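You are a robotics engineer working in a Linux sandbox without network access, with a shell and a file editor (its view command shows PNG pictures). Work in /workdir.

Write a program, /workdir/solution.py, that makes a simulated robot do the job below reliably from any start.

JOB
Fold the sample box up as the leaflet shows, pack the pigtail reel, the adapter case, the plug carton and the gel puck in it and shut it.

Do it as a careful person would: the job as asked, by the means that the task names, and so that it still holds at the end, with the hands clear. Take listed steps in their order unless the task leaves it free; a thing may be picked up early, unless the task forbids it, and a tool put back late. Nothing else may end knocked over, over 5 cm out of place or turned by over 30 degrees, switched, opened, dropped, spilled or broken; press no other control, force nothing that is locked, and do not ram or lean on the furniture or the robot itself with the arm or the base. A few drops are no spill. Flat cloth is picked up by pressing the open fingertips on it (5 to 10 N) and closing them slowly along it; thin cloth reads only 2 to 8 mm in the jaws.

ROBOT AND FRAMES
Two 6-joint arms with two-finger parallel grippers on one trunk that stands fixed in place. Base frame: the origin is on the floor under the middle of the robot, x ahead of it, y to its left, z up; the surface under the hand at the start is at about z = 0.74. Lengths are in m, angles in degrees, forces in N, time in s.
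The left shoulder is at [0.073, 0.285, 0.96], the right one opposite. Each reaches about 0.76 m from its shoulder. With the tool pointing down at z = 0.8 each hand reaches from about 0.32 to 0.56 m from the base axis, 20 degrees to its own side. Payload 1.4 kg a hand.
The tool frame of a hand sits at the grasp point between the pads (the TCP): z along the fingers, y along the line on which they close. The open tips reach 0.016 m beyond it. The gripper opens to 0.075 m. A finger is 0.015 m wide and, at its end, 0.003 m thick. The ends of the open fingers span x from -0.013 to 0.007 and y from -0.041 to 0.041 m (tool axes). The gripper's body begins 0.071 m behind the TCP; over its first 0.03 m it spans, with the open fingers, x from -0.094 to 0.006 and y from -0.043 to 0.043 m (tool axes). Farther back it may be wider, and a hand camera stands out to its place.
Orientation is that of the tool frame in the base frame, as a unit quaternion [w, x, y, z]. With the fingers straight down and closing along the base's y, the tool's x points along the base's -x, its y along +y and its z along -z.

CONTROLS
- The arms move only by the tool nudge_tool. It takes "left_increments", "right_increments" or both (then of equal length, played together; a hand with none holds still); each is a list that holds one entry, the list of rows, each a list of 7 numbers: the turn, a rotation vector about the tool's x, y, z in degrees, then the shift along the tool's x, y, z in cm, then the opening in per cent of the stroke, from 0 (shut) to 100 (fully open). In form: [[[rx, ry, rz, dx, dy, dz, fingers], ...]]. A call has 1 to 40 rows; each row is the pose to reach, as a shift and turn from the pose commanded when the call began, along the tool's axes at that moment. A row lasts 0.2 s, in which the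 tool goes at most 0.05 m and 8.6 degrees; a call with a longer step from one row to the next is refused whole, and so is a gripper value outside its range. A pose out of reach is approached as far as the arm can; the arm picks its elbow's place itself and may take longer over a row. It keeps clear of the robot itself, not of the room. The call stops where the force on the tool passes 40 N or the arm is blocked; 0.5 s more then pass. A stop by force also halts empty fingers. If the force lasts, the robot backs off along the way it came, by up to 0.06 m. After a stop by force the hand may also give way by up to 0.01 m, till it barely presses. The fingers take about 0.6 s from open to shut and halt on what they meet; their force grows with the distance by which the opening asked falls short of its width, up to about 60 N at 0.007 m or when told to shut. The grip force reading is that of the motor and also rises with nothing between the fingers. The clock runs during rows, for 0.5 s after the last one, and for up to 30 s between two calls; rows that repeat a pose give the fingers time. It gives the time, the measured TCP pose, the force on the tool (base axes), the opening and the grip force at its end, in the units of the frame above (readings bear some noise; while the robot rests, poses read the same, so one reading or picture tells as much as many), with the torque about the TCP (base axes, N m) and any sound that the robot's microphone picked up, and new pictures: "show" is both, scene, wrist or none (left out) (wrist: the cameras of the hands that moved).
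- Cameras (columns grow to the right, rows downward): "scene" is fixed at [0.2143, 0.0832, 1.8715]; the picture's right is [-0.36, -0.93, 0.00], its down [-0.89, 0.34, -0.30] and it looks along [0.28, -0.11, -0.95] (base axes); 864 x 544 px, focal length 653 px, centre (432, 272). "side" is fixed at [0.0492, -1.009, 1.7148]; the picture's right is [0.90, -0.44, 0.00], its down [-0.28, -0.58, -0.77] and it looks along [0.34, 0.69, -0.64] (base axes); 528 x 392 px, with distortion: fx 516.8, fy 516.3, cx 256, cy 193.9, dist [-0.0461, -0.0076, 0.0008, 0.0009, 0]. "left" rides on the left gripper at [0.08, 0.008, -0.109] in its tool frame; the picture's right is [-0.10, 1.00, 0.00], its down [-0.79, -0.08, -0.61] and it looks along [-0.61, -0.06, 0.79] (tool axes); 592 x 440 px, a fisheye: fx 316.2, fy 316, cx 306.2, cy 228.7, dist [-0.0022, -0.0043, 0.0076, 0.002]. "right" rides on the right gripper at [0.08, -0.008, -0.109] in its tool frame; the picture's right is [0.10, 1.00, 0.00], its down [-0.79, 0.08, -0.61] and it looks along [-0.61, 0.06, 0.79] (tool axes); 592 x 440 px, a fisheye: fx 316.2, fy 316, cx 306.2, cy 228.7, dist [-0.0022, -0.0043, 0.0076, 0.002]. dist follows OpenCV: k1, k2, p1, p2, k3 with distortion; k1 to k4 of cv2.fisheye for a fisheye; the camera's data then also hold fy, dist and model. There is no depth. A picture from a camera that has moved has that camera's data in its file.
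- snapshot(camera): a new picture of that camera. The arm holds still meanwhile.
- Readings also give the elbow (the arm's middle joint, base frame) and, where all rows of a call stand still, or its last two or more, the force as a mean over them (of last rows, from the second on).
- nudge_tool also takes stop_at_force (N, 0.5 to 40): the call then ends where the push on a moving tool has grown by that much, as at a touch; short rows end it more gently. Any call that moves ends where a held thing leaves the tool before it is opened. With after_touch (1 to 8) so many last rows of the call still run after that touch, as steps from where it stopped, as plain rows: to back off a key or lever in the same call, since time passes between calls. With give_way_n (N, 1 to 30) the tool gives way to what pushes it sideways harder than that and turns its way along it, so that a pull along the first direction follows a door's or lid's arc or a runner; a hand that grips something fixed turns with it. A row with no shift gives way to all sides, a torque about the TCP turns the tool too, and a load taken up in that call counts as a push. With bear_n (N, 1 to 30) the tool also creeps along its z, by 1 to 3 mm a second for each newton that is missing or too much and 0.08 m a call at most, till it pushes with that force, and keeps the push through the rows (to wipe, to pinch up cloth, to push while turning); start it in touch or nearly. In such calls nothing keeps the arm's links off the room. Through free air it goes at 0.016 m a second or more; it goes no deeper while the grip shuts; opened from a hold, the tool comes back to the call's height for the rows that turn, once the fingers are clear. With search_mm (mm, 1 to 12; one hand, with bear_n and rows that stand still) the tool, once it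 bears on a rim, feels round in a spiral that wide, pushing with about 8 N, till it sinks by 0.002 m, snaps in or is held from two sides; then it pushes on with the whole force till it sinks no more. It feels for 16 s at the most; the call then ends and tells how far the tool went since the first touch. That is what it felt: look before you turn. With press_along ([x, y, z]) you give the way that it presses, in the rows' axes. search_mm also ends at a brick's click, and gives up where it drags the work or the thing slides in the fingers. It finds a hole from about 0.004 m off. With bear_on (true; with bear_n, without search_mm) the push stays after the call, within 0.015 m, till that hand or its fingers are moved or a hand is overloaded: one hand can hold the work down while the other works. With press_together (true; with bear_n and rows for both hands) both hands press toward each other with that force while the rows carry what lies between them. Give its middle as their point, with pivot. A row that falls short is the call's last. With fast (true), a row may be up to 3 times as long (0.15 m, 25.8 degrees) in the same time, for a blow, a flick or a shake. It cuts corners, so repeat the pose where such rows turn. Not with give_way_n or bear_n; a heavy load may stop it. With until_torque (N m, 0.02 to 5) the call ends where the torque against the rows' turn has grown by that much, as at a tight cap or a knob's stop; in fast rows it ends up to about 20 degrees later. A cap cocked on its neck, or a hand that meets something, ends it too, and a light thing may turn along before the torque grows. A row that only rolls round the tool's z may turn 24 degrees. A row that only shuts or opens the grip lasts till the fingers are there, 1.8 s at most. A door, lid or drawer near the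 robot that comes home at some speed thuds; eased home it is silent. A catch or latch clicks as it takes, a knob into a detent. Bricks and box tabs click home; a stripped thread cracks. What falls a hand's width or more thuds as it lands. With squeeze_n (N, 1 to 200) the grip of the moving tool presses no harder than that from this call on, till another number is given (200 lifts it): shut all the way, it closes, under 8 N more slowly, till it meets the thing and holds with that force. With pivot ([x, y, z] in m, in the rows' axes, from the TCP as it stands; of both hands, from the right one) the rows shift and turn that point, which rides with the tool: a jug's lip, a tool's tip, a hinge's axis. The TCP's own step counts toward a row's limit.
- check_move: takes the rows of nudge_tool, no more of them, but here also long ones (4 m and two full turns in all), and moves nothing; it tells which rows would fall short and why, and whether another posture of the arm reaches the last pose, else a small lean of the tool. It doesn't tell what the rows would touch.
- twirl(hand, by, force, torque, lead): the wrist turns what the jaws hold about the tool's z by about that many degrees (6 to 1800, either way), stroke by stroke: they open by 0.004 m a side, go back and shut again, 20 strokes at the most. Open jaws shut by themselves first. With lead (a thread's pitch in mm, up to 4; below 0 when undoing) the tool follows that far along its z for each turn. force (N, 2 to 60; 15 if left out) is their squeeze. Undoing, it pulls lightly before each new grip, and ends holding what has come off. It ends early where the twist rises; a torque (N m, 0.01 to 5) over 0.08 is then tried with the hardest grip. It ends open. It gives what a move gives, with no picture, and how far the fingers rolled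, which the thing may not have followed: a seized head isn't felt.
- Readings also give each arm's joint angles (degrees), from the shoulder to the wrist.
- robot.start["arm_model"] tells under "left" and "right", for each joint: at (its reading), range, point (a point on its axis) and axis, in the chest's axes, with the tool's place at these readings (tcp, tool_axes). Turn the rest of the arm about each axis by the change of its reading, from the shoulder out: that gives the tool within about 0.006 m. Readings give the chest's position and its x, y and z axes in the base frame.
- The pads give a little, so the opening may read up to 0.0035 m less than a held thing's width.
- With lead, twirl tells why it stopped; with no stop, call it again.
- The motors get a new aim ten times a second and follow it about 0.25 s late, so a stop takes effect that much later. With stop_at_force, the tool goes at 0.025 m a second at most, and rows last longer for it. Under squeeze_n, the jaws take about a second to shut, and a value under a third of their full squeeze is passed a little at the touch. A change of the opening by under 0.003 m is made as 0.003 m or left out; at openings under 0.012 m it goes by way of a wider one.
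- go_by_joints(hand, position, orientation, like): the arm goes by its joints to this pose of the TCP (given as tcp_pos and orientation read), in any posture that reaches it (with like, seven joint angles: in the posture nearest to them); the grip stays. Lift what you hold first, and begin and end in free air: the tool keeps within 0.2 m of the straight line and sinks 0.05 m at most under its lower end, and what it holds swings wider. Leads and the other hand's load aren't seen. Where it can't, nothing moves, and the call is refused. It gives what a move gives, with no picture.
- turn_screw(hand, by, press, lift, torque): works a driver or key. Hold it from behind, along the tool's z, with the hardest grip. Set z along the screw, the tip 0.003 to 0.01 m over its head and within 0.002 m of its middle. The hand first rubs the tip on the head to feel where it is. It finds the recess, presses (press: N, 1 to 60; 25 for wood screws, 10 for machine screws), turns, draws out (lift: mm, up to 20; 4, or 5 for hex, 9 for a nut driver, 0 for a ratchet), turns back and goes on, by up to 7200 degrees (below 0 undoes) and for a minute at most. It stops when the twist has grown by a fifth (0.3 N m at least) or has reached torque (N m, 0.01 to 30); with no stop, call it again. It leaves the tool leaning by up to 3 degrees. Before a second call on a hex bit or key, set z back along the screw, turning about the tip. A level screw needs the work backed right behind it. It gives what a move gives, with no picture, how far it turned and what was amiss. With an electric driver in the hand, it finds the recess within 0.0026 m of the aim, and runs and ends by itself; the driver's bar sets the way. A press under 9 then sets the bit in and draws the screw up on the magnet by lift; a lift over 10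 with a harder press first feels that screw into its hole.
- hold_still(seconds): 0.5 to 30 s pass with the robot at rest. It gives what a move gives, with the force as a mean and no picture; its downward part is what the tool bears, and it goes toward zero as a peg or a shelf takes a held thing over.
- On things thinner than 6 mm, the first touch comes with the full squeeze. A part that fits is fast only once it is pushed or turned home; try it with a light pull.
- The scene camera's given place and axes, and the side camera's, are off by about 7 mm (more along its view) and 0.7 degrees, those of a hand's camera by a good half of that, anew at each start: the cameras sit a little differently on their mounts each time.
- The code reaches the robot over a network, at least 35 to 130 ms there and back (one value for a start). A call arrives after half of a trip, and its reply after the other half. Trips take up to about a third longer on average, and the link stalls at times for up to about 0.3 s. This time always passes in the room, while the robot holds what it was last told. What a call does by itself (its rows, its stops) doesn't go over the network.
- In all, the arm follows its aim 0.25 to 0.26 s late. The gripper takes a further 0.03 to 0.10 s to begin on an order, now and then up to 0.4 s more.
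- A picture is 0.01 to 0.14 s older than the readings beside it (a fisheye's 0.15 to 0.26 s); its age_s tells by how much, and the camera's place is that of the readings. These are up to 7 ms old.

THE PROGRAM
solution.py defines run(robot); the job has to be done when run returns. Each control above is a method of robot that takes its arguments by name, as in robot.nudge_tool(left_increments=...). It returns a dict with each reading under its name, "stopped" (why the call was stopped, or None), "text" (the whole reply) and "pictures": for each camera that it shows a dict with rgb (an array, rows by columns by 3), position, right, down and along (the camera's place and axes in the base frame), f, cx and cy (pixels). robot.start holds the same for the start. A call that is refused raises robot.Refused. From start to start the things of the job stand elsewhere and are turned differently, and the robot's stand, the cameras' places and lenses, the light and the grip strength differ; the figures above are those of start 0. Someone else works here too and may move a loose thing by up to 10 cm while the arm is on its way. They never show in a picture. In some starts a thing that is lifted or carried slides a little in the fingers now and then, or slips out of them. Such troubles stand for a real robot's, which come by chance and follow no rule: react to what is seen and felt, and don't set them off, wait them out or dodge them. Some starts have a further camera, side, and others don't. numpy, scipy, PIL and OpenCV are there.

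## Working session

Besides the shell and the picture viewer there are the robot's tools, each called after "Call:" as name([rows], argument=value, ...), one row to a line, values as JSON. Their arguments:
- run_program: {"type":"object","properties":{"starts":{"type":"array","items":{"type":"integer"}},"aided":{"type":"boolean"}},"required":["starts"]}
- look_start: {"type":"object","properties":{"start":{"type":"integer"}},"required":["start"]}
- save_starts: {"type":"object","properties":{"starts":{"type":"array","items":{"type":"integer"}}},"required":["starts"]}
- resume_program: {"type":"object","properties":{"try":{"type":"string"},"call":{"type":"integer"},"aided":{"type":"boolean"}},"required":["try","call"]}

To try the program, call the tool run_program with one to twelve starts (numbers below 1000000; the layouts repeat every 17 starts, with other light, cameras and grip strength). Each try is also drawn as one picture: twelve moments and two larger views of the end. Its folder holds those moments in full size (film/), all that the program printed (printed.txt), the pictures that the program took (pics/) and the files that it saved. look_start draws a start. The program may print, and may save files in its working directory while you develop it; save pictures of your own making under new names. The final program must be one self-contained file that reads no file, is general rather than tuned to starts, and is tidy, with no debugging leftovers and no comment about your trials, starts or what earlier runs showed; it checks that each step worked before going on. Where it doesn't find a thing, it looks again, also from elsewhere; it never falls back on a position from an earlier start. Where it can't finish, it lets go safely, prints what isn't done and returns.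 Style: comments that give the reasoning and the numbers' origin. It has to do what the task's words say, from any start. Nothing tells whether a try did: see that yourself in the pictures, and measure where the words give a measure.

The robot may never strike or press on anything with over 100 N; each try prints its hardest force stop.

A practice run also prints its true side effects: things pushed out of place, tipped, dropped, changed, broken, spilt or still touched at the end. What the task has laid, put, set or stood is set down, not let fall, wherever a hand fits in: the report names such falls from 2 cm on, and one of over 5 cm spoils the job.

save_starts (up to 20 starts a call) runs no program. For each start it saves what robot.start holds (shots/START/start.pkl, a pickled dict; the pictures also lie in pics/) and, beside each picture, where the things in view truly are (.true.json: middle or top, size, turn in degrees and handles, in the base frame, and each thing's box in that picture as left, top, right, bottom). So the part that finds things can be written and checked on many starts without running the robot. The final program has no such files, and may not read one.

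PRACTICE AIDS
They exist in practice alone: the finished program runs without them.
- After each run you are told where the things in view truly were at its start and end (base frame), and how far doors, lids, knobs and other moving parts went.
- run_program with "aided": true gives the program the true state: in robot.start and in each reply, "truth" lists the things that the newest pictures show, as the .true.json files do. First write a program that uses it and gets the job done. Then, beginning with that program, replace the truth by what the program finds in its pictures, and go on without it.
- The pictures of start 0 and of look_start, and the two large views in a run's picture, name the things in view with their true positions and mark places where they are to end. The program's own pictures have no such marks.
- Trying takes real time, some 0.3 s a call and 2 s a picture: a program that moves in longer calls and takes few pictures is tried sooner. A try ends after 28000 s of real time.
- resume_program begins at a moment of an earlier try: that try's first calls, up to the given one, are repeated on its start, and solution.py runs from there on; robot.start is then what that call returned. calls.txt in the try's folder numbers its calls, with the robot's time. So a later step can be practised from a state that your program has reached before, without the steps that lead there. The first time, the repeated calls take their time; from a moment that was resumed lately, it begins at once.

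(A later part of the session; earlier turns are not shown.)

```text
truly, at the end (base frame, m): sample box middle [0.435, 0.046, 0.741], turned -177.0 degrees; pigtail reel middle [0.392, 0.075, 0.753], turned -7.0 degrees; sample box inside top [0.436, 0.045, 0.743], turned -177.0 degrees; adapter case middle [0.467, 0.071, 0.753], turned -175.0 degrees; plug carton middle [0.404, 0.011, 0.752], turned -178.0 degrees; gel puck middle [0.473, 0.017, 0.752], turned 93.0 degrees; sample box wall top middle [0.432, 0.12, 0.787], turned to 85.9 degrees (shut 90.0, open 0.0); sample box front wall middle [0.432, 0.123, 0.764], turned to 89.4 degrees (shut 90.0, open 0.0); sample box inner wall middle [0.432, 0.116, 0.765], turned to 93.2 degrees (shut 90.0, open 0.0); sample box lid flap middle [0.432, 0.112, 0.762], turned to 84.8 degrees (shut 90.0, open 0.0); sample box left front ear middle [0.495, 0.123, 0.764], turned to 89.6 degrees (shut 90.0, open 0.0); sample box right side middle [0.344, 0.042, 0.764], turned to 89.6 degrees (shut 90.0, open 0.0); sample box right lid wing middle [0.348, 0.038, 0.766], turned to 87.6 degrees (shut 90.0, open 0.0); sample box lid middle [0.436, 0.04, 0.783], turned to 94.9 degrees (shut 90.0, open 0.0); sample box right back ear middle [0.373, -0.03, 0.764], turned to 90.0 degrees (shut 90.0, open 0.0); sample box back wall middle [0.439, -0.031, 0.764], turned to 87.8 degrees (shut 90.0, open 0.0)
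truly, parts that move: sample box right front ear turns from 90 (shut) to 0 (open) degrees: -0 at the start, -21.4 to 141.3 on the way, 89.6 at the end; sample box right side turns from 90 (shut) to 0 (open) degrees: 0 at the start, 0 to 143.8 on the way, 89.6 at the end; sample box left side turns from 90 (shut) to 0 (open) degrees: 0 at the start, 0 to 142.6 on the way, 89.6 at the end; sample box left front ear turns from 90 (shut) to 0 (open) degrees: -0 at the start, -17.9 to 141.8 on the way, 89.6 at the end; sample box front wall turns from 90 (shut) to 0 (open) degrees: -0 at the start, -0 to 91.9 on the way, 89.4 at the end; sample box wall top turns from 90 (shut) to 0 (open) degrees: -0 at the start, -1.1 to 98.4 on the way, 85.9 at the end; sample box inner wall turns from 90 (shut) to 0 (open) degrees: 0 at the start, -0.2 to 110.3 on the way, 93.2 at the end; sample box left back ear turns from 90 (shut) to 0 (open) degrees: 0 at the start, -20.6 to 140.9 on the way, 89.4 at the end
While packing: stopped in row 25 (left hand): the held thing left the tool; the commanded pose is now the measured one.
The box is folded, packed and shut.

start 1046: the program ran to its end; ended at 1033 s after 645 calls; force stops 0; side effects: none; picture: runs/114_start1046/film.png
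truly, at the start (base frame, m): sample box middle [0.351, 0.04, 0.741], turned -78.0 degrees; pigtail reel middle [0.475, 0.397, 0.75], turned -79.0 degrees; sample box inside top [0.353, 0.04, 0.743], turned -78.0 degrees; adapter case middle [0.529, -0.187, 0.75], turned -75.0 degrees; plug carton middle [0.283, 0.239, 0.749], turned -20.0 degrees; gel puck middle [0.443, -0.237, 0.749], turned 95.0 degrees; sample box right front ear middle [0.275, -0.092, 0.741], turned to -0.0 degrees (shut 90.0, open 0.0); sample box front wall middle [0.254, 0.02, 0.741], turned to -0.0 degrees (shut 90.0, open 0.0); sample box wall top middle [0.228, 0.014, 0.741], turned to -0.0 degrees (shut 90.0, open 0.0); sample box inner wall middle [0.204, 0.009, 0.741], turned to -0.0 degrees (shut 90.0, open 0.0); sample box right side middle [0.374, -0.072, 0.741], turned to 0.0 degrees (shut 90.0, open 0.0); sample box left side middle [0.328, 0.152, 0.741], turned to 0.0 degrees (shut 90.0, open 0.0); sample box left front ear middle [0.228, 0.131, 0.741], turned to -0.0 degrees (shut 90.0, open 0.0); sample box right back ear middle [0.471, -0.051, 0.741], turned to 0.0 degrees (shut 90.0, open 0.0); sample box left back ear middle [0.424, 0.172, 0.741], turned to 0.0 degrees (shut 90.0, open 0.0); sample box back wall middle [0.448, 0.06, 0.741], turned to -0.0 degrees (shut 90.0, open 0.0)
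truly, at the end (base frame, m): sample box middle [0.434, 0.057, 0.741], turned -175.0 degrees; pigtail reel middle [0.389, 0.082, 0.753], turned 86.0 degrees; sample box inside top [0.434, 0.055, 0.743], turned -175.0 degrees; adapter case middle [0.463, 0.078, 0.753], turned -173.0 degrees; plug carton middle [0.405, 0.022, 0.752], turned -176.0 degrees; gel puck middle [0.483, 0.028, 0.752], turned 139.0 degrees; sample box right front ear middle [0.365, 0.125, 0.764], turned to 89.6 degrees (shut 90.0, open 0.0); sample box wall top middle [0.428, 0.13, 0.787], turned to 75.5 degrees (shut 90.0, open 0.0); sample box front wall middle [0.428, 0.133, 0.764], turned to 89.6 degrees (shut 90.0, open 0.0); sample box inner wall middle [0.428, 0.126, 0.766], turned to 103.3 degrees (shut 90.0, open 0.0); sample box lid flap middle [0.429, 0.121, 0.762], turned to 84.4 degrees (shut 90.0, open 0.0); sample box left front ear middle [0.491, 0.135, 0.764], turned to 89.6 degrees (shut 90.0, open 0.0); sample box right side middle [0.343, 0.049, 0.764], turned to 89.7 degrees (shut 90.0, open 0.0); sample box right lid wing middle [0.347, 0.044, 0.766], turned to 87.6 degrees (shut 90.0, open 0.0); sample box lid middle [0.435, 0.05, 0.783], turned to 95.3 degrees (shut 90.0, open 0.0); sample box right back ear middle [0.374, -0.022, 0.764], turned to 89.6 degrees (shut 90.0, open 0.0)
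truly, parts that move: sample box right front ear turns from 90 (shut) to 0 (open) degrees: -0 at the start, -11.1 to 140.7 on the way, 89.6 at the end; sample box front wall turns from 90 (shut) to 0 (open) degrees: -0 at the start, -0 to 92.3 on the way, 89.6 at the end; sample box wall top turns from 90 (shut) to 0 (open) degrees: -0 at the start, -0.2 to 80.8 on the way, 75.5 at the end; sample box inner wall turns from 90 (shut) to 0 (open) degrees: -0 at the start, -0.4 to 115.1 on the way, 103.3 at the end; sample box right side turns from 90 (shut) to 0 (open) degrees: 0 at the start, 0 to 139.8 on the way, 89.7 at the end; sample box left side turns from 90 (shut) to 0 (open) degrees: 0 at the start, 0 to 143 on the way, 89.7 at the end; sample box left front ear turns from 90 (shut) to 0 (open) degrees: -0 at the start, -19.1 to 140.7 on the way, 89.6 at the end; sample box right back ear turns from 90 (shut) to 0 (open) degrees: 0 at the start, -13 to 141.6 on the way, 89.6 at the end
The box is folded, packed and shut.

start 1020: the program ran to its end; ended at 1113 s after 718 calls; force stops 0; side effects: none; picture: runs/114_start1020/film.png
truly, at the start (base frame, m): sample box middle [0.453, -0.206, 0.741], turned 54.0 degrees; pigtail reel middle [0.546, 0.096, 0.75], turned 29.0 degrees; sample box inside top [0.451, -0.205, 0.743], turned 54.0 degrees; adapter case middle [0.531, -0.444, 0.75], turned -168.0 degrees; plug carton middle [0.378, 0.171, 0.749], turned 158.0 degrees; gel puck middle [0.674, -0.26, 0.749], turned -117.0 degrees; sample box lid flap middle [0.225, -0.039, 0.741], turned to 0.0 degrees (shut 90.0, open 0.0); sample box right lid wing middle [0.356, -0.006, 0.741], turned to 0.0 degrees (shut 90.0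, open 0.0); sample box left side middle [0.385, -0.298, 0.741], turned to 0.0 degrees (shut 90.0, open 0.0); sample box lid middle [0.297, -0.092, 0.741], turned to -0.0 degrees (shut 90.0, open 0.0); sample box left back ear middle [0.306, -0.239, 0.741], turned to 0.0 degrees (shut 90.0, open 0.0); sample box left front ear middle [0.467, -0.358, 0.741], turned to -0.0 degrees (shut 90.0, open 0.0); sample box right back ear middle [0.441, -0.056, 0.741], turned to 0.0 degrees (shut 90.0, open 0.0); sample box back wall middle [0.373, -0.147, 0.741], turned to -0.0 degrees (shut 90.0, open 0.0); sample box left lid wing middle [0.233, -0.174, 0.741], turned to 0.0 degrees (shut 90.0, open 0.0); sample box front wall middle [0.533, -0.265, 0.741], turned to -0.0 degrees (shut 90.0, open 0.0)
truly, at the end (base frame, m): sample box middle [0.431, 0.047, 0.741], turned -176.0 degrees; pigtail reel middle [0.387, 0.074, 0.753], turned -30.0 degrees; sample box inside top [0.432, 0.045, 0.743], turned -176.0 degrees; adapter case middle [0.465, 0.071, 0.753], turned -173.0 degrees; plug carton middle [0.402, 0.012, 0.752], turned 5.0 degrees; gel puck middle [0.472, 0.018, 0.752], turned -45.0 degrees; sample box right front ear middle [0.363, 0.115, 0.764], turned to 89.6 degrees (shut 90.0, open 0.0); sample box wall top middle [0.426, 0.12, 0.787], turned to 90.4 degrees (shut 90.0, open 0.0); sample box front wall middle [0.425, 0.123, 0.764], turned to 89.4 degrees (shut 90.0, open 0.0); sample box inner wall middle [0.426, 0.116, 0.764], turned to 88.7 degrees (shut 90.0, open 0.0); sample box lid flap middle [0.426, 0.112, 0.762], turned to 84.3 degrees (shut 90.0, open 0.0); sample box left front ear middle [0.489, 0.125, 0.764], turned to 89.6 degrees (shut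 90.0, open 0.0); sample box right side middle [0.34, 0.04, 0.764], turned to 89.7 degrees (shut 90.0, open 0.0); sample box right lid wing middle [0.344, 0.035, 0.766], turned to 87.6 degrees (shut 90.0, open 0.0); sample box right back ear middle [0.371, -0.032, 0.764], turned to 89.4 degrees (shut 90.0, open 0.0); sample box lid middle [0.432, 0.04, 0.783], turned to 95.3 degrees (shut 90.0, open 0.0)
truly, parts that move: sample box lid flap turns from 90 (shut) to 0 (open) degrees: 0 at the start, 0 to 127.9 on the way, 84.3 at the end; sample box right lid wing turns from 90 (shut) to 0 (open) degrees: 0 at the start, -0.3 to 148.6 on the way, 87.6 at the end; sample box left side turns from 90 (shut) to 0 (open) degrees: 0 at the start, 0 to 143.2 on the way, 89.7 at the end; sample box lid turns from 90 (shut) to 0 (open) degrees: -0 at the start, -1.5 to 95.3 on the way, 95.3 at the end; sample box left back ear turns from 90 (shut) to 0 (open) degrees: 0 at the start, -21 to 141.4 on the way, 89.9 at the end; sample box left front ear turns from 90 (shut) to 0 (open) degrees: -0 at the start, -19.7 to 140.9 on the way, 89.6 at the end; sample box right back ear turns from 90 (shut) to 0 (open) degrees: 0 at the start, -16.4 to 141.5 on the way, 89.4 at the end; sample box back wall turns from 90 (shut) to 0 (open) degrees: -0 at the start, -2.1 to 90.6 on the way, 87.7 at the end
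The box is folded, packed and shut.

start 1083: the program ran to its end; ended at 1151 s after 707 calls; force stops 0; side effects: none; picture: runs/114_start1083/film.png
truly, at the start (base frame, m): sample box middle [0.371, -0.143, 0.741], turned -65.0 degrees; pigtail reel middle [0.397, 0.168, 0.75], turned 39.0 degrees; sample box inside top [0.373, -0.142, 0.743], turned -65.0 degrees; adapter case middle [0.528, -0.331, 0.75], turned 129.0 degrees; plug carton middle [0.349, 0.071, 0.749], turned -70.0 degrees; gel puck middle [0.45, -0.312, 0.749], turned 85.0 degrees; sample box left side middle [0.323, -0.039, 0.741], turned to 0.0 degrees (shut 90.0, open 0.0); sample box left front ear middle [0.231, -0.082, 0.741], turned to -0.0 degrees (shut 90.0, open 0.0); sample box left back ear middle [0.413, 0.002, 0.741], turned to 0.0 degrees (shut 90.0, open 0.0); sample box right front ear middle [0.327, -0.289, 0.741], turned to -0.0 degrees (shut 90.0, open 0.0); sample box wall top middle [0.258, -0.195, 0.741], turned to -0.0 degrees (shut 90.0, open 0.0); sample box front wall middle [0.281, -0.185, 0.741], turned to -0.0 degrees (shut 90.0, open 0.0); sample box inner wall middle [0.234, -0.206, 0.741], turned to 0.0 degrees (shut 90.0, open 0.0); sample box right side middle [0.419, -0.246, 0.741], turned to 0.0 degrees (shut 90.0, open 0.0); sample box back wall middle [0.461, -0.101, 0.741], turned to -0.0 degrees (shut 90.0, open 0.0); sample box left lid wing middle [0.505, 0.034, 0.741], turned to 0.0 degrees (shut 90.0, open 0.0)
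truly, at the end (base frame, m): sample box middle [0.435, 0.053, 0.741], turned -177.0 degrees; pigtail reel middle [0.391, 0.077, 0.753], turned -82.0 degrees; sample box inside top [0.435, 0.052, 0.743], turned -177.0 degrees; adapter case middle [0.465, 0.076, 0.753], turned -175.0 degrees; plug carton middle [0.404, 0.015, 0.752], turned -177.0 degrees; sample box right front ear middle [0.368, 0.123, 0.764], turned to 89.6 degrees (shut 90.0, open 0.0); sample box wall top middle [0.431, 0.127, 0.787], turned to 87.4 degrees (shut 90.0, open 0.0); sample box front wall middle [0.431, 0.13, 0.764], turned to 89.4 degrees (shut 90.0, open 0.0); sample box inner wall middle [0.431, 0.123, 0.765], turned to 91.7 degrees (shut 90.0, open 0.0); sample box lid flap middle [0.431, 0.118, 0.762], turned to 84.8 degrees (shut 90.0, open 0.0); sample box left front ear middle [0.494, 0.13, 0.764], turned to 89.6 degrees (shut 90.0, open 0.0); sample box right side middle [0.343, 0.048, 0.764], turned to 89.6 degrees (shut 90.0, open 0.0); sample box right lid wing middle [0.347, 0.044, 0.766], turned to 87.6 degrees (shut 90.0, open 0.0); sample box lid middle [0.435, 0.047, 0.783], turned to 94.9 degrees (shut 90.0, open 0.0); sample box right back ear middle [0.373, -0.023, 0.764], turned to 90.0 degrees (shut 90.0, open 0.0); sample box back wall middle [0.439, -0.024, 0.764], turned to 87.8 degrees (shut 90.0, open 0.0)
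truly, parts that move: sample box left side turns from 90 (shut) to 0 (open) degrees: 0 at the start, 0 to 143.5 on the way, 89.6 at the end; sample box left front ear turns from 90 (shut) to 0 (open) degrees: -0 at the start, -20.6 to 141.3 on the way, 89.6 at the end; sample box left back ear turns from 90 (shut) to 0 (open) degrees: 0 at the start, -23 to 141.7 on the way, 89.4 at the end; sample box right front ear turns from 90 (shut) to 0 (open) degrees: -0 at the start, -14.5 to 140.4 on the way, 89.6 at the end; sample box wall top turns from 90 (shut) to 0 (open) degrees: -0 at the start, -0 to 98.9 on the way, 87.4 at the end; sample box front wall turns from 90 (shut) to 0 (open) degrees: -0 at the start, -0 to 91.8 on the way, 89.4 at the end; sample box inner wall turns from 90 (shut) to 0 (open) degrees: 0 at the start, 0 to 107.1 on the way, 91.7 at the end; sample box right side turns from 90 (shut) to 0 (open) degrees: 0 at the start, 0 to 141.4 on the way, 89.6 at the end
While packing: the pigtail reel is no longer where it was.
While packing: stopped in row 7 (right hand): the held thing left the tool; the commanded pose is now the measured one.
The box is folded, packed and shut.

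start 1026: the program ran to its end; ended at 1223 s after 756 calls; force stops 0; side effects: none; picture: runs/114_start1026/film.png
truly, at the start (base frame, m): sample box middle [0.4, 0.058, 0.741], turned -121.0 degrees; pigtail reel middle [0.659, 0.159, 0.75], turned -14.0 degrees; sample box inside top [0.401, 0.057, 0.743], turned -121.0 degrees; adapter case middle [0.545, -0.333, 0.75], turned -127.0 degrees; plug carton middle [0.336, 0.41, 0.749], turned 129.0 degrees; gel puck middle [0.447, -0.267, 0.749], turned 93.0 degrees; sample box left front ear middle [0.372, 0.208, 0.741], turned to -0.0 degrees (shut 90.0, open 0.0); sample box wall top middle [0.293, 0.122, 0.741], turned to -0.0 degrees (shut 90.0, open 0.0); sample box front wall middle [0.315, 0.109, 0.741], turned to -0.0 degrees (shut 90.0, open 0.0); sample box inner wall middle [0.271, 0.136, 0.741], turned to -0.0 degrees (shut 90.0, open 0.0); sample box left side middle [0.459, 0.155, 0.741], turned to 0.0 degrees (shut 90.0, open 0.0); sample box right front ear middle [0.253, 0.013, 0.741], turned to -0.0 degrees (shut 90.0, open 0.0); sample box left back ear middle [0.543, 0.104, 0.741], turned to 0.0 degrees (shut 90.0, open 0.0); sample box right side middle [0.34, -0.04, 0.741], turned to 0.0 degrees (shut 90.0, open 0.0); sample box back wall middle [0.485, 0.006, 0.741], turned to -0.0 degrees (shut 90.0, open 0.0); sample box right back ear middle [0.425, -0.091, 0.741], turned to 0.0 degrees (shut 90.0, open 0.0)
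truly, at the end (base frame, m): sample box middle [0.431, 0.048, 0.741], turned -176.0 degrees; pigtail reel middle [0.387, 0.073, 0.753], turned -59.0 degrees; sample box inside top [0.431, 0.046, 0.743], turned -176.0 degrees; plug carton middle [0.402, 0.01, 0.752], turned -177.0 degrees; sample box right front ear middle [0.364, 0.117, 0.764], turned to 89.6 degrees (shut 90.0, open 0.0); sample box wall top middle [0.427, 0.122, 0.787], turned to 88.0 degrees (shut 90.0, open 0.0); sample box front wall middle [0.426, 0.125, 0.764], turned to 89.3 degrees (shut 90.0, open 0.0); sample box inner wall middle [0.427, 0.118, 0.765], turned to 91.1 degrees (shut 90.0, open 0.0); sample box lid flap middle [0.427, 0.113, 0.763], turned to 85.3 degrees (shut 90.0, open 0.0); sample box left front ear middle [0.49, 0.125, 0.764], turned to 89.6 degrees (shut 90.0, open 0.0); sample box right side middle [0.34, 0.042, 0.764], turned to 89.5 degrees (shut 90.0, open 0.0); sample box right lid wing middle [0.344, 0.038, 0.767], turned to 87.6 degrees (shut 90.0, open 0.0); sample box lid middle [0.432, 0.041, 0.784], turned to 94.4 degrees (shut 90.0, open 0.0); sample box back wall middle [0.436, -0.029, 0.764], turned to 87.6 degrees (shut 90.0, open 0.0); sample box left side middle [0.523, 0.054, 0.764], turned to 89.5 degrees (shut 90.0, open 0.0); sample box left lid wing middle [0.519, 0.049, 0.767], turned to 87.6 degrees (shut 90.0, open 0.0)
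truly, parts that move: sample box left front ear turns from 90 (shut) to 0 (open) degrees: -0 at the start, -0.4 to 138.4 on the way, 89.6 at the end; sample box wall top turns from 90 (shut) to 0 (open) degrees: -0 at the start, -0.3 to 93.5 on the way, 88 at the end; sample box front wall turns from 90 (shut) to 0 (open) degrees: -0 at the start, -0.1 to 93 on the way, 89.3 at the end; sample box inner wall turns from 90 (shut) to 0 (open) degrees: -0 at the start, -0.8 to 109.2 on the way, 91.1 at the end; sample box left side turns from 90 (shut) to 0 (open) degrees: 0 at the start, 0 to 131.5 on the way, 89.5 at the end; sample box right front ear turns from 90 (shut) to 0 (open) degrees: -0 at the start, -9.7 to 140.3 on the way, 89.6 at the end; sample box left back ear turns from 90 (shut) to 0 (open) degrees: 0 at the start, -1.5 to 137.9 on the way, 89.3 at the end; sample box right side turns from 90 (shut) to 0 (open) degrees: 0 at the start, 0 to 139.1 on the way, 89.5 at the end
While folding the ears in: the box isn't as it was last seen.
While folding the front wall up: the box isn't as it was last seen.
While rolling the front wall over: a finger has met the inner wall's edge.
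While rolling the front wall over: a finger has met the inner wall's edge.
While rolling the front wall over: a finger has met the inner wall's edge.
The box is folded, packed and shut.

start 1035: the program ran to its end; ended at 1015 s after 633 calls; force stops 0; side effects: none; picture: runs/114_start1035/film.png
truly, at the start (base frame, m): sample box middle [0.439, -0.009, 0.741], turned -107.0 degrees; pigtail reel middle [0.535, 0.178, 0.75], turned 21.0 degrees; sample box inside top [0.441, -0.009, 0.743], turned -107.0 degrees; adapter case middle [0.479, -0.255, 0.75], turned -163.0 degrees; plug carton middle [0.419, 0.188, 0.749], turned -15.0 degrees; gel puck middle [0.347, -0.304, 0.749], turned 100.0 degrees; sample box inner wall middle [0.295, 0.034, 0.741], turned to 0.0 degrees (shut 90.0, open 0.0); sample box wall top middle [0.319, 0.027, 0.741], turned to -0.0 degrees (shut 90.0, open 0.0); sample box front wall middle [0.344, 0.019, 0.741], turned to -0.0 degrees (shut 90.0, open 0.0); sample box left front ear middle [0.374, 0.129, 0.741], turned to -0.0 degrees (shut 90.0, open 0.0); sample box left side middle [0.472, 0.1, 0.741], turned to 0.0 degrees (shut 90.0, open 0.0); sample box right front ear middle [0.309, -0.089, 0.741], turned to -0.0 degrees (shut 90.0, open 0.0); sample box right side middle [0.406, -0.118, 0.741], turned to 0.0 degrees (shut 90.0, open 0.0); sample box back wall middle [0.534, -0.037, 0.741], turned to -0.0 degrees (shut 90.0, open 0.0); sample box left back ear middle [0.566, 0.072, 0.741], turned to 0.0 degrees (shut 90.0, open 0.0); sample box right back ear middle [0.501, -0.146, 0.741], turned to 0.0 degrees (shut 90.0, open 0.0)
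truly, at the end (base frame, m): sample box middle [0.423, 0.049, 0.741], turned -175.0 degrees; pigtail reel middle [0.38, 0.073, 0.753], turned -57.0 degrees; sample box inside top [0.423, 0.047, 0.743], turned -175.0 degrees; adapter case middle [0.452, 0.072, 0.753], turned -174.0 degrees; plug carton middle [0.396, 0.013, 0.752], turned -175.0 degrees; sample box wall top middle [0.417, 0.122, 0.787], turned to 89.3 degrees (shut 90.0, open 0.0); sample box right front ear middle [0.354, 0.116, 0.764], turned to 89.6 degrees (shut 90.0, open 0.0); sample box front wall middle [0.416, 0.125, 0.764], turned to 89.4 degrees (shut 90.0, open 0.0); sample box inner wall middle [0.417, 0.118, 0.764], turned to 89.8 degrees (shut 90.0, open 0.0); sample box lid flap middle [0.417, 0.113, 0.762], turned to 84.5 degrees (shut 90.0, open 0.0); sample box left front ear middle [0.48, 0.127, 0.764], turned to 89.6 degrees (shut 90.0, open 0.0); sample box right side middle [0.332, 0.041, 0.764], turned to 89.6 degrees (shut 90.0, open 0.0); sample box right lid wing middle [0.336, 0.036, 0.766], turned to 87.6 degrees (shut 90.0, open 0.0); sample box lid middle [0.424, 0.041, 0.783], turned to 95.1 degrees (shut 90.0, open 0.0); sample box right back ear middle [0.363, -0.03, 0.764], turned to 89.4 degrees (shut 90.0, open 0.0); sample box back wall middle [0.43, -0.029, 0.764], turned to 87.3 degrees (shut 90.0, open 0.0)
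truly, parts that move: sample box inner wall turns from 90 (shut) to 0 (open) degrees: 0 at the start, -0.2 to 108.9 on the way, 89.8 at the end; sample box wall top turns from 90 (shut) to 0 (open) degrees: -0 at the start, -0 to 97.9 on the way, 89.3 at the end; sample box front wall turns from 90 (shut) to 0 (open) degrees: -0 at the start, -0 to 92.1 on the way, 89.4 at the end; sample box left front ear turns from 90 (shut) to 0 (open) degrees: -0 at the start, -25.3 to 141 on the way, 89.6 at the end; sample box left side turns from 90 (shut) to 0 (open) degrees: 0 at the start, 0 to 145.3 on the way, 89.6 at the end; sample box right front ear turns from 90 (shut) to 0 (open) degrees: -0 at the start, -15.9 to 140.1 on the way, 89.6 at the end; sample box right side turns from 90 (shut) to 0 (open) degrees: 0 at the start, 0 to 141.8 on the way, 89.6 at the end; sample box back wall turns from 90 (shut) to 0 (open) degrees: -0 at the start, -4.8 to 90.6 on the way, 87.3 at the end
The box is folded, packed and shut.

start 1050: the program ran to its end; ended at 1039 s after 658 calls; force stops 0; side effects: none; picture: runs/114_start1050/film.png
truly, at the start (base frame, m): sample box middle [0.339, -0.072, 0.741], turned -90.0 degrees; pigtail reel middle [0.511, 0.26, 0.75], turned 164.0 degrees; sample box inside top [0.341, -0.072, 0.743], turned -90.0 degrees; adapter case middle [0.432, -0.279, 0.75], turned -165.0 degrees; plug carton middle [0.254, 0.15, 0.749], turned -80.0 degrees; gel puck middle [0.231, -0.272, 0.749], turned 55.0 degrees; sample box left front ear middle [0.237, 0.042, 0.741], turned to -0.0 degrees (shut 90.0, open 0.0); sample box left side middle [0.339, 0.042, 0.741], turned to 0.0 degrees (shut 90.0, open 0.0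); sample box front wall middle [0.24, -0.072, 0.741], turned to -0.0 degrees (shut 90.0, open 0.0); sample box wall top middle [0.214, -0.072, 0.741], turned to -0.0 degrees (shut 90.0, open 0.0); sample box right side middle [0.339, -0.186, 0.741], turned to 0.0 degrees (shut 90.0, open 0.0); sample box right front ear middle [0.237, -0.186, 0.741], turned to -0.0 degrees (shut 90.0, open 0.0); sample box inner wall middle [0.188, -0.072, 0.741], turned to 0.0 degrees (shut 90.0, open 0.0); sample box left back ear middle [0.438, 0.042, 0.741], turned to 0.0 degrees (shut 90.0, open 0.0); sample box right back ear middle [0.438, -0.186, 0.741], turned to 0.0 degrees (shut 90.0, open 0.0); sample box back wall middle [0.438, -0.072, 0.741], turned to -0.0 degrees (shut 90.0, open 0.0)
truly, at the end (base frame, m): sample box middle [0.435, 0.027, 0.741], turned -179.0 degrees; pigtail reel middle [0.393, 0.056, 0.753], turned 81.0 degrees; sample box inside top [0.435, 0.025, 0.743], turned -179.0 degrees; adapter case middle [0.469, 0.05, 0.753], turned -177.0 degrees; plug carton middle [0.402, -0.009, 0.752], turned -179.0 degrees; gel puck middle [0.475, -0.006, 0.752], turned 129.0 degrees; sample box right front ear middle [0.37, 0.099, 0.764], turned to 89.6 degrees (shut 90.0, open 0.0); sample box wall top middle [0.433, 0.101, 0.787], turned to 86.6 degrees (shut 90.0, open 0.0); sample box front wall middle [0.433, 0.104, 0.764], turned to 89.3 degrees (shut 90.0, open 0.0); sample box inner wall middle [0.433, 0.097, 0.765], turned to 92.4 degrees (shut 90.0, open 0.0); sample box lid flap middle [0.433, 0.092, 0.763], turned to 85.0 degrees (shut 90.0, open 0.0); sample box left front ear middle [0.496, 0.102, 0.764], turned to 89.6 degrees (shut 90.0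, open 0.0); sample box right side middle [0.343, 0.025, 0.764], turned to 89.6 degrees (shut 90.0, open 0.0); sample box right lid wing middle [0.347, 0.02, 0.767], turned to 87.6 degrees (shut 90.0, open 0.0); sample box lid middle [0.435, 0.02, 0.784], turned to 94.7 degrees (shut 90.0, open 0.0); sample box right back ear middle [0.371, -0.048, 0.764], turned to 89.7 degrees (shut 90.0, open 0.0)
truly, parts that move: sample box left front ear turns from 90 (shut) to 0 (open) degrees: -0 at the start, -20.5 to 141.6 on the way, 89.6 at the end; sample box left side turns from 90 (shut) to 0 (open) degrees: 0 at the start, 0 to 143.5 on the way, 89.6 at the end; sample box front wall turns from 90 (shut) to 0 (open) degrees: -0 at the start, -0 to 92 on the way, 89.3 at the end; sample box wall top turns from 90 (shut) to 0 (open) degrees: -0 at the start, -0.1 to 98.4 on the way, 86.6 at the end; sample box right side turns from 90 (shut) to 0 (open) degrees: 0 at the start, 0 to 143.9 on the way, 89.6 at the end; sample box right front ear turns from 90 (shut) to 0 (open) degrees: -0 at the start, -21.8 to 140.7 on the way, 89.6 at the end; sample box inner wall turns from 90 (shut) to 0 (open) degrees: 0 at the start, -0.3 to 108.8 on the way, 92.4 at the end; sample box left back ear turns from 90 (shut) to 0 (open) degrees: 0 at the start, -23 to 141.1 on the way, 89.4 at the end
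The box is folded, packed and shut.
```

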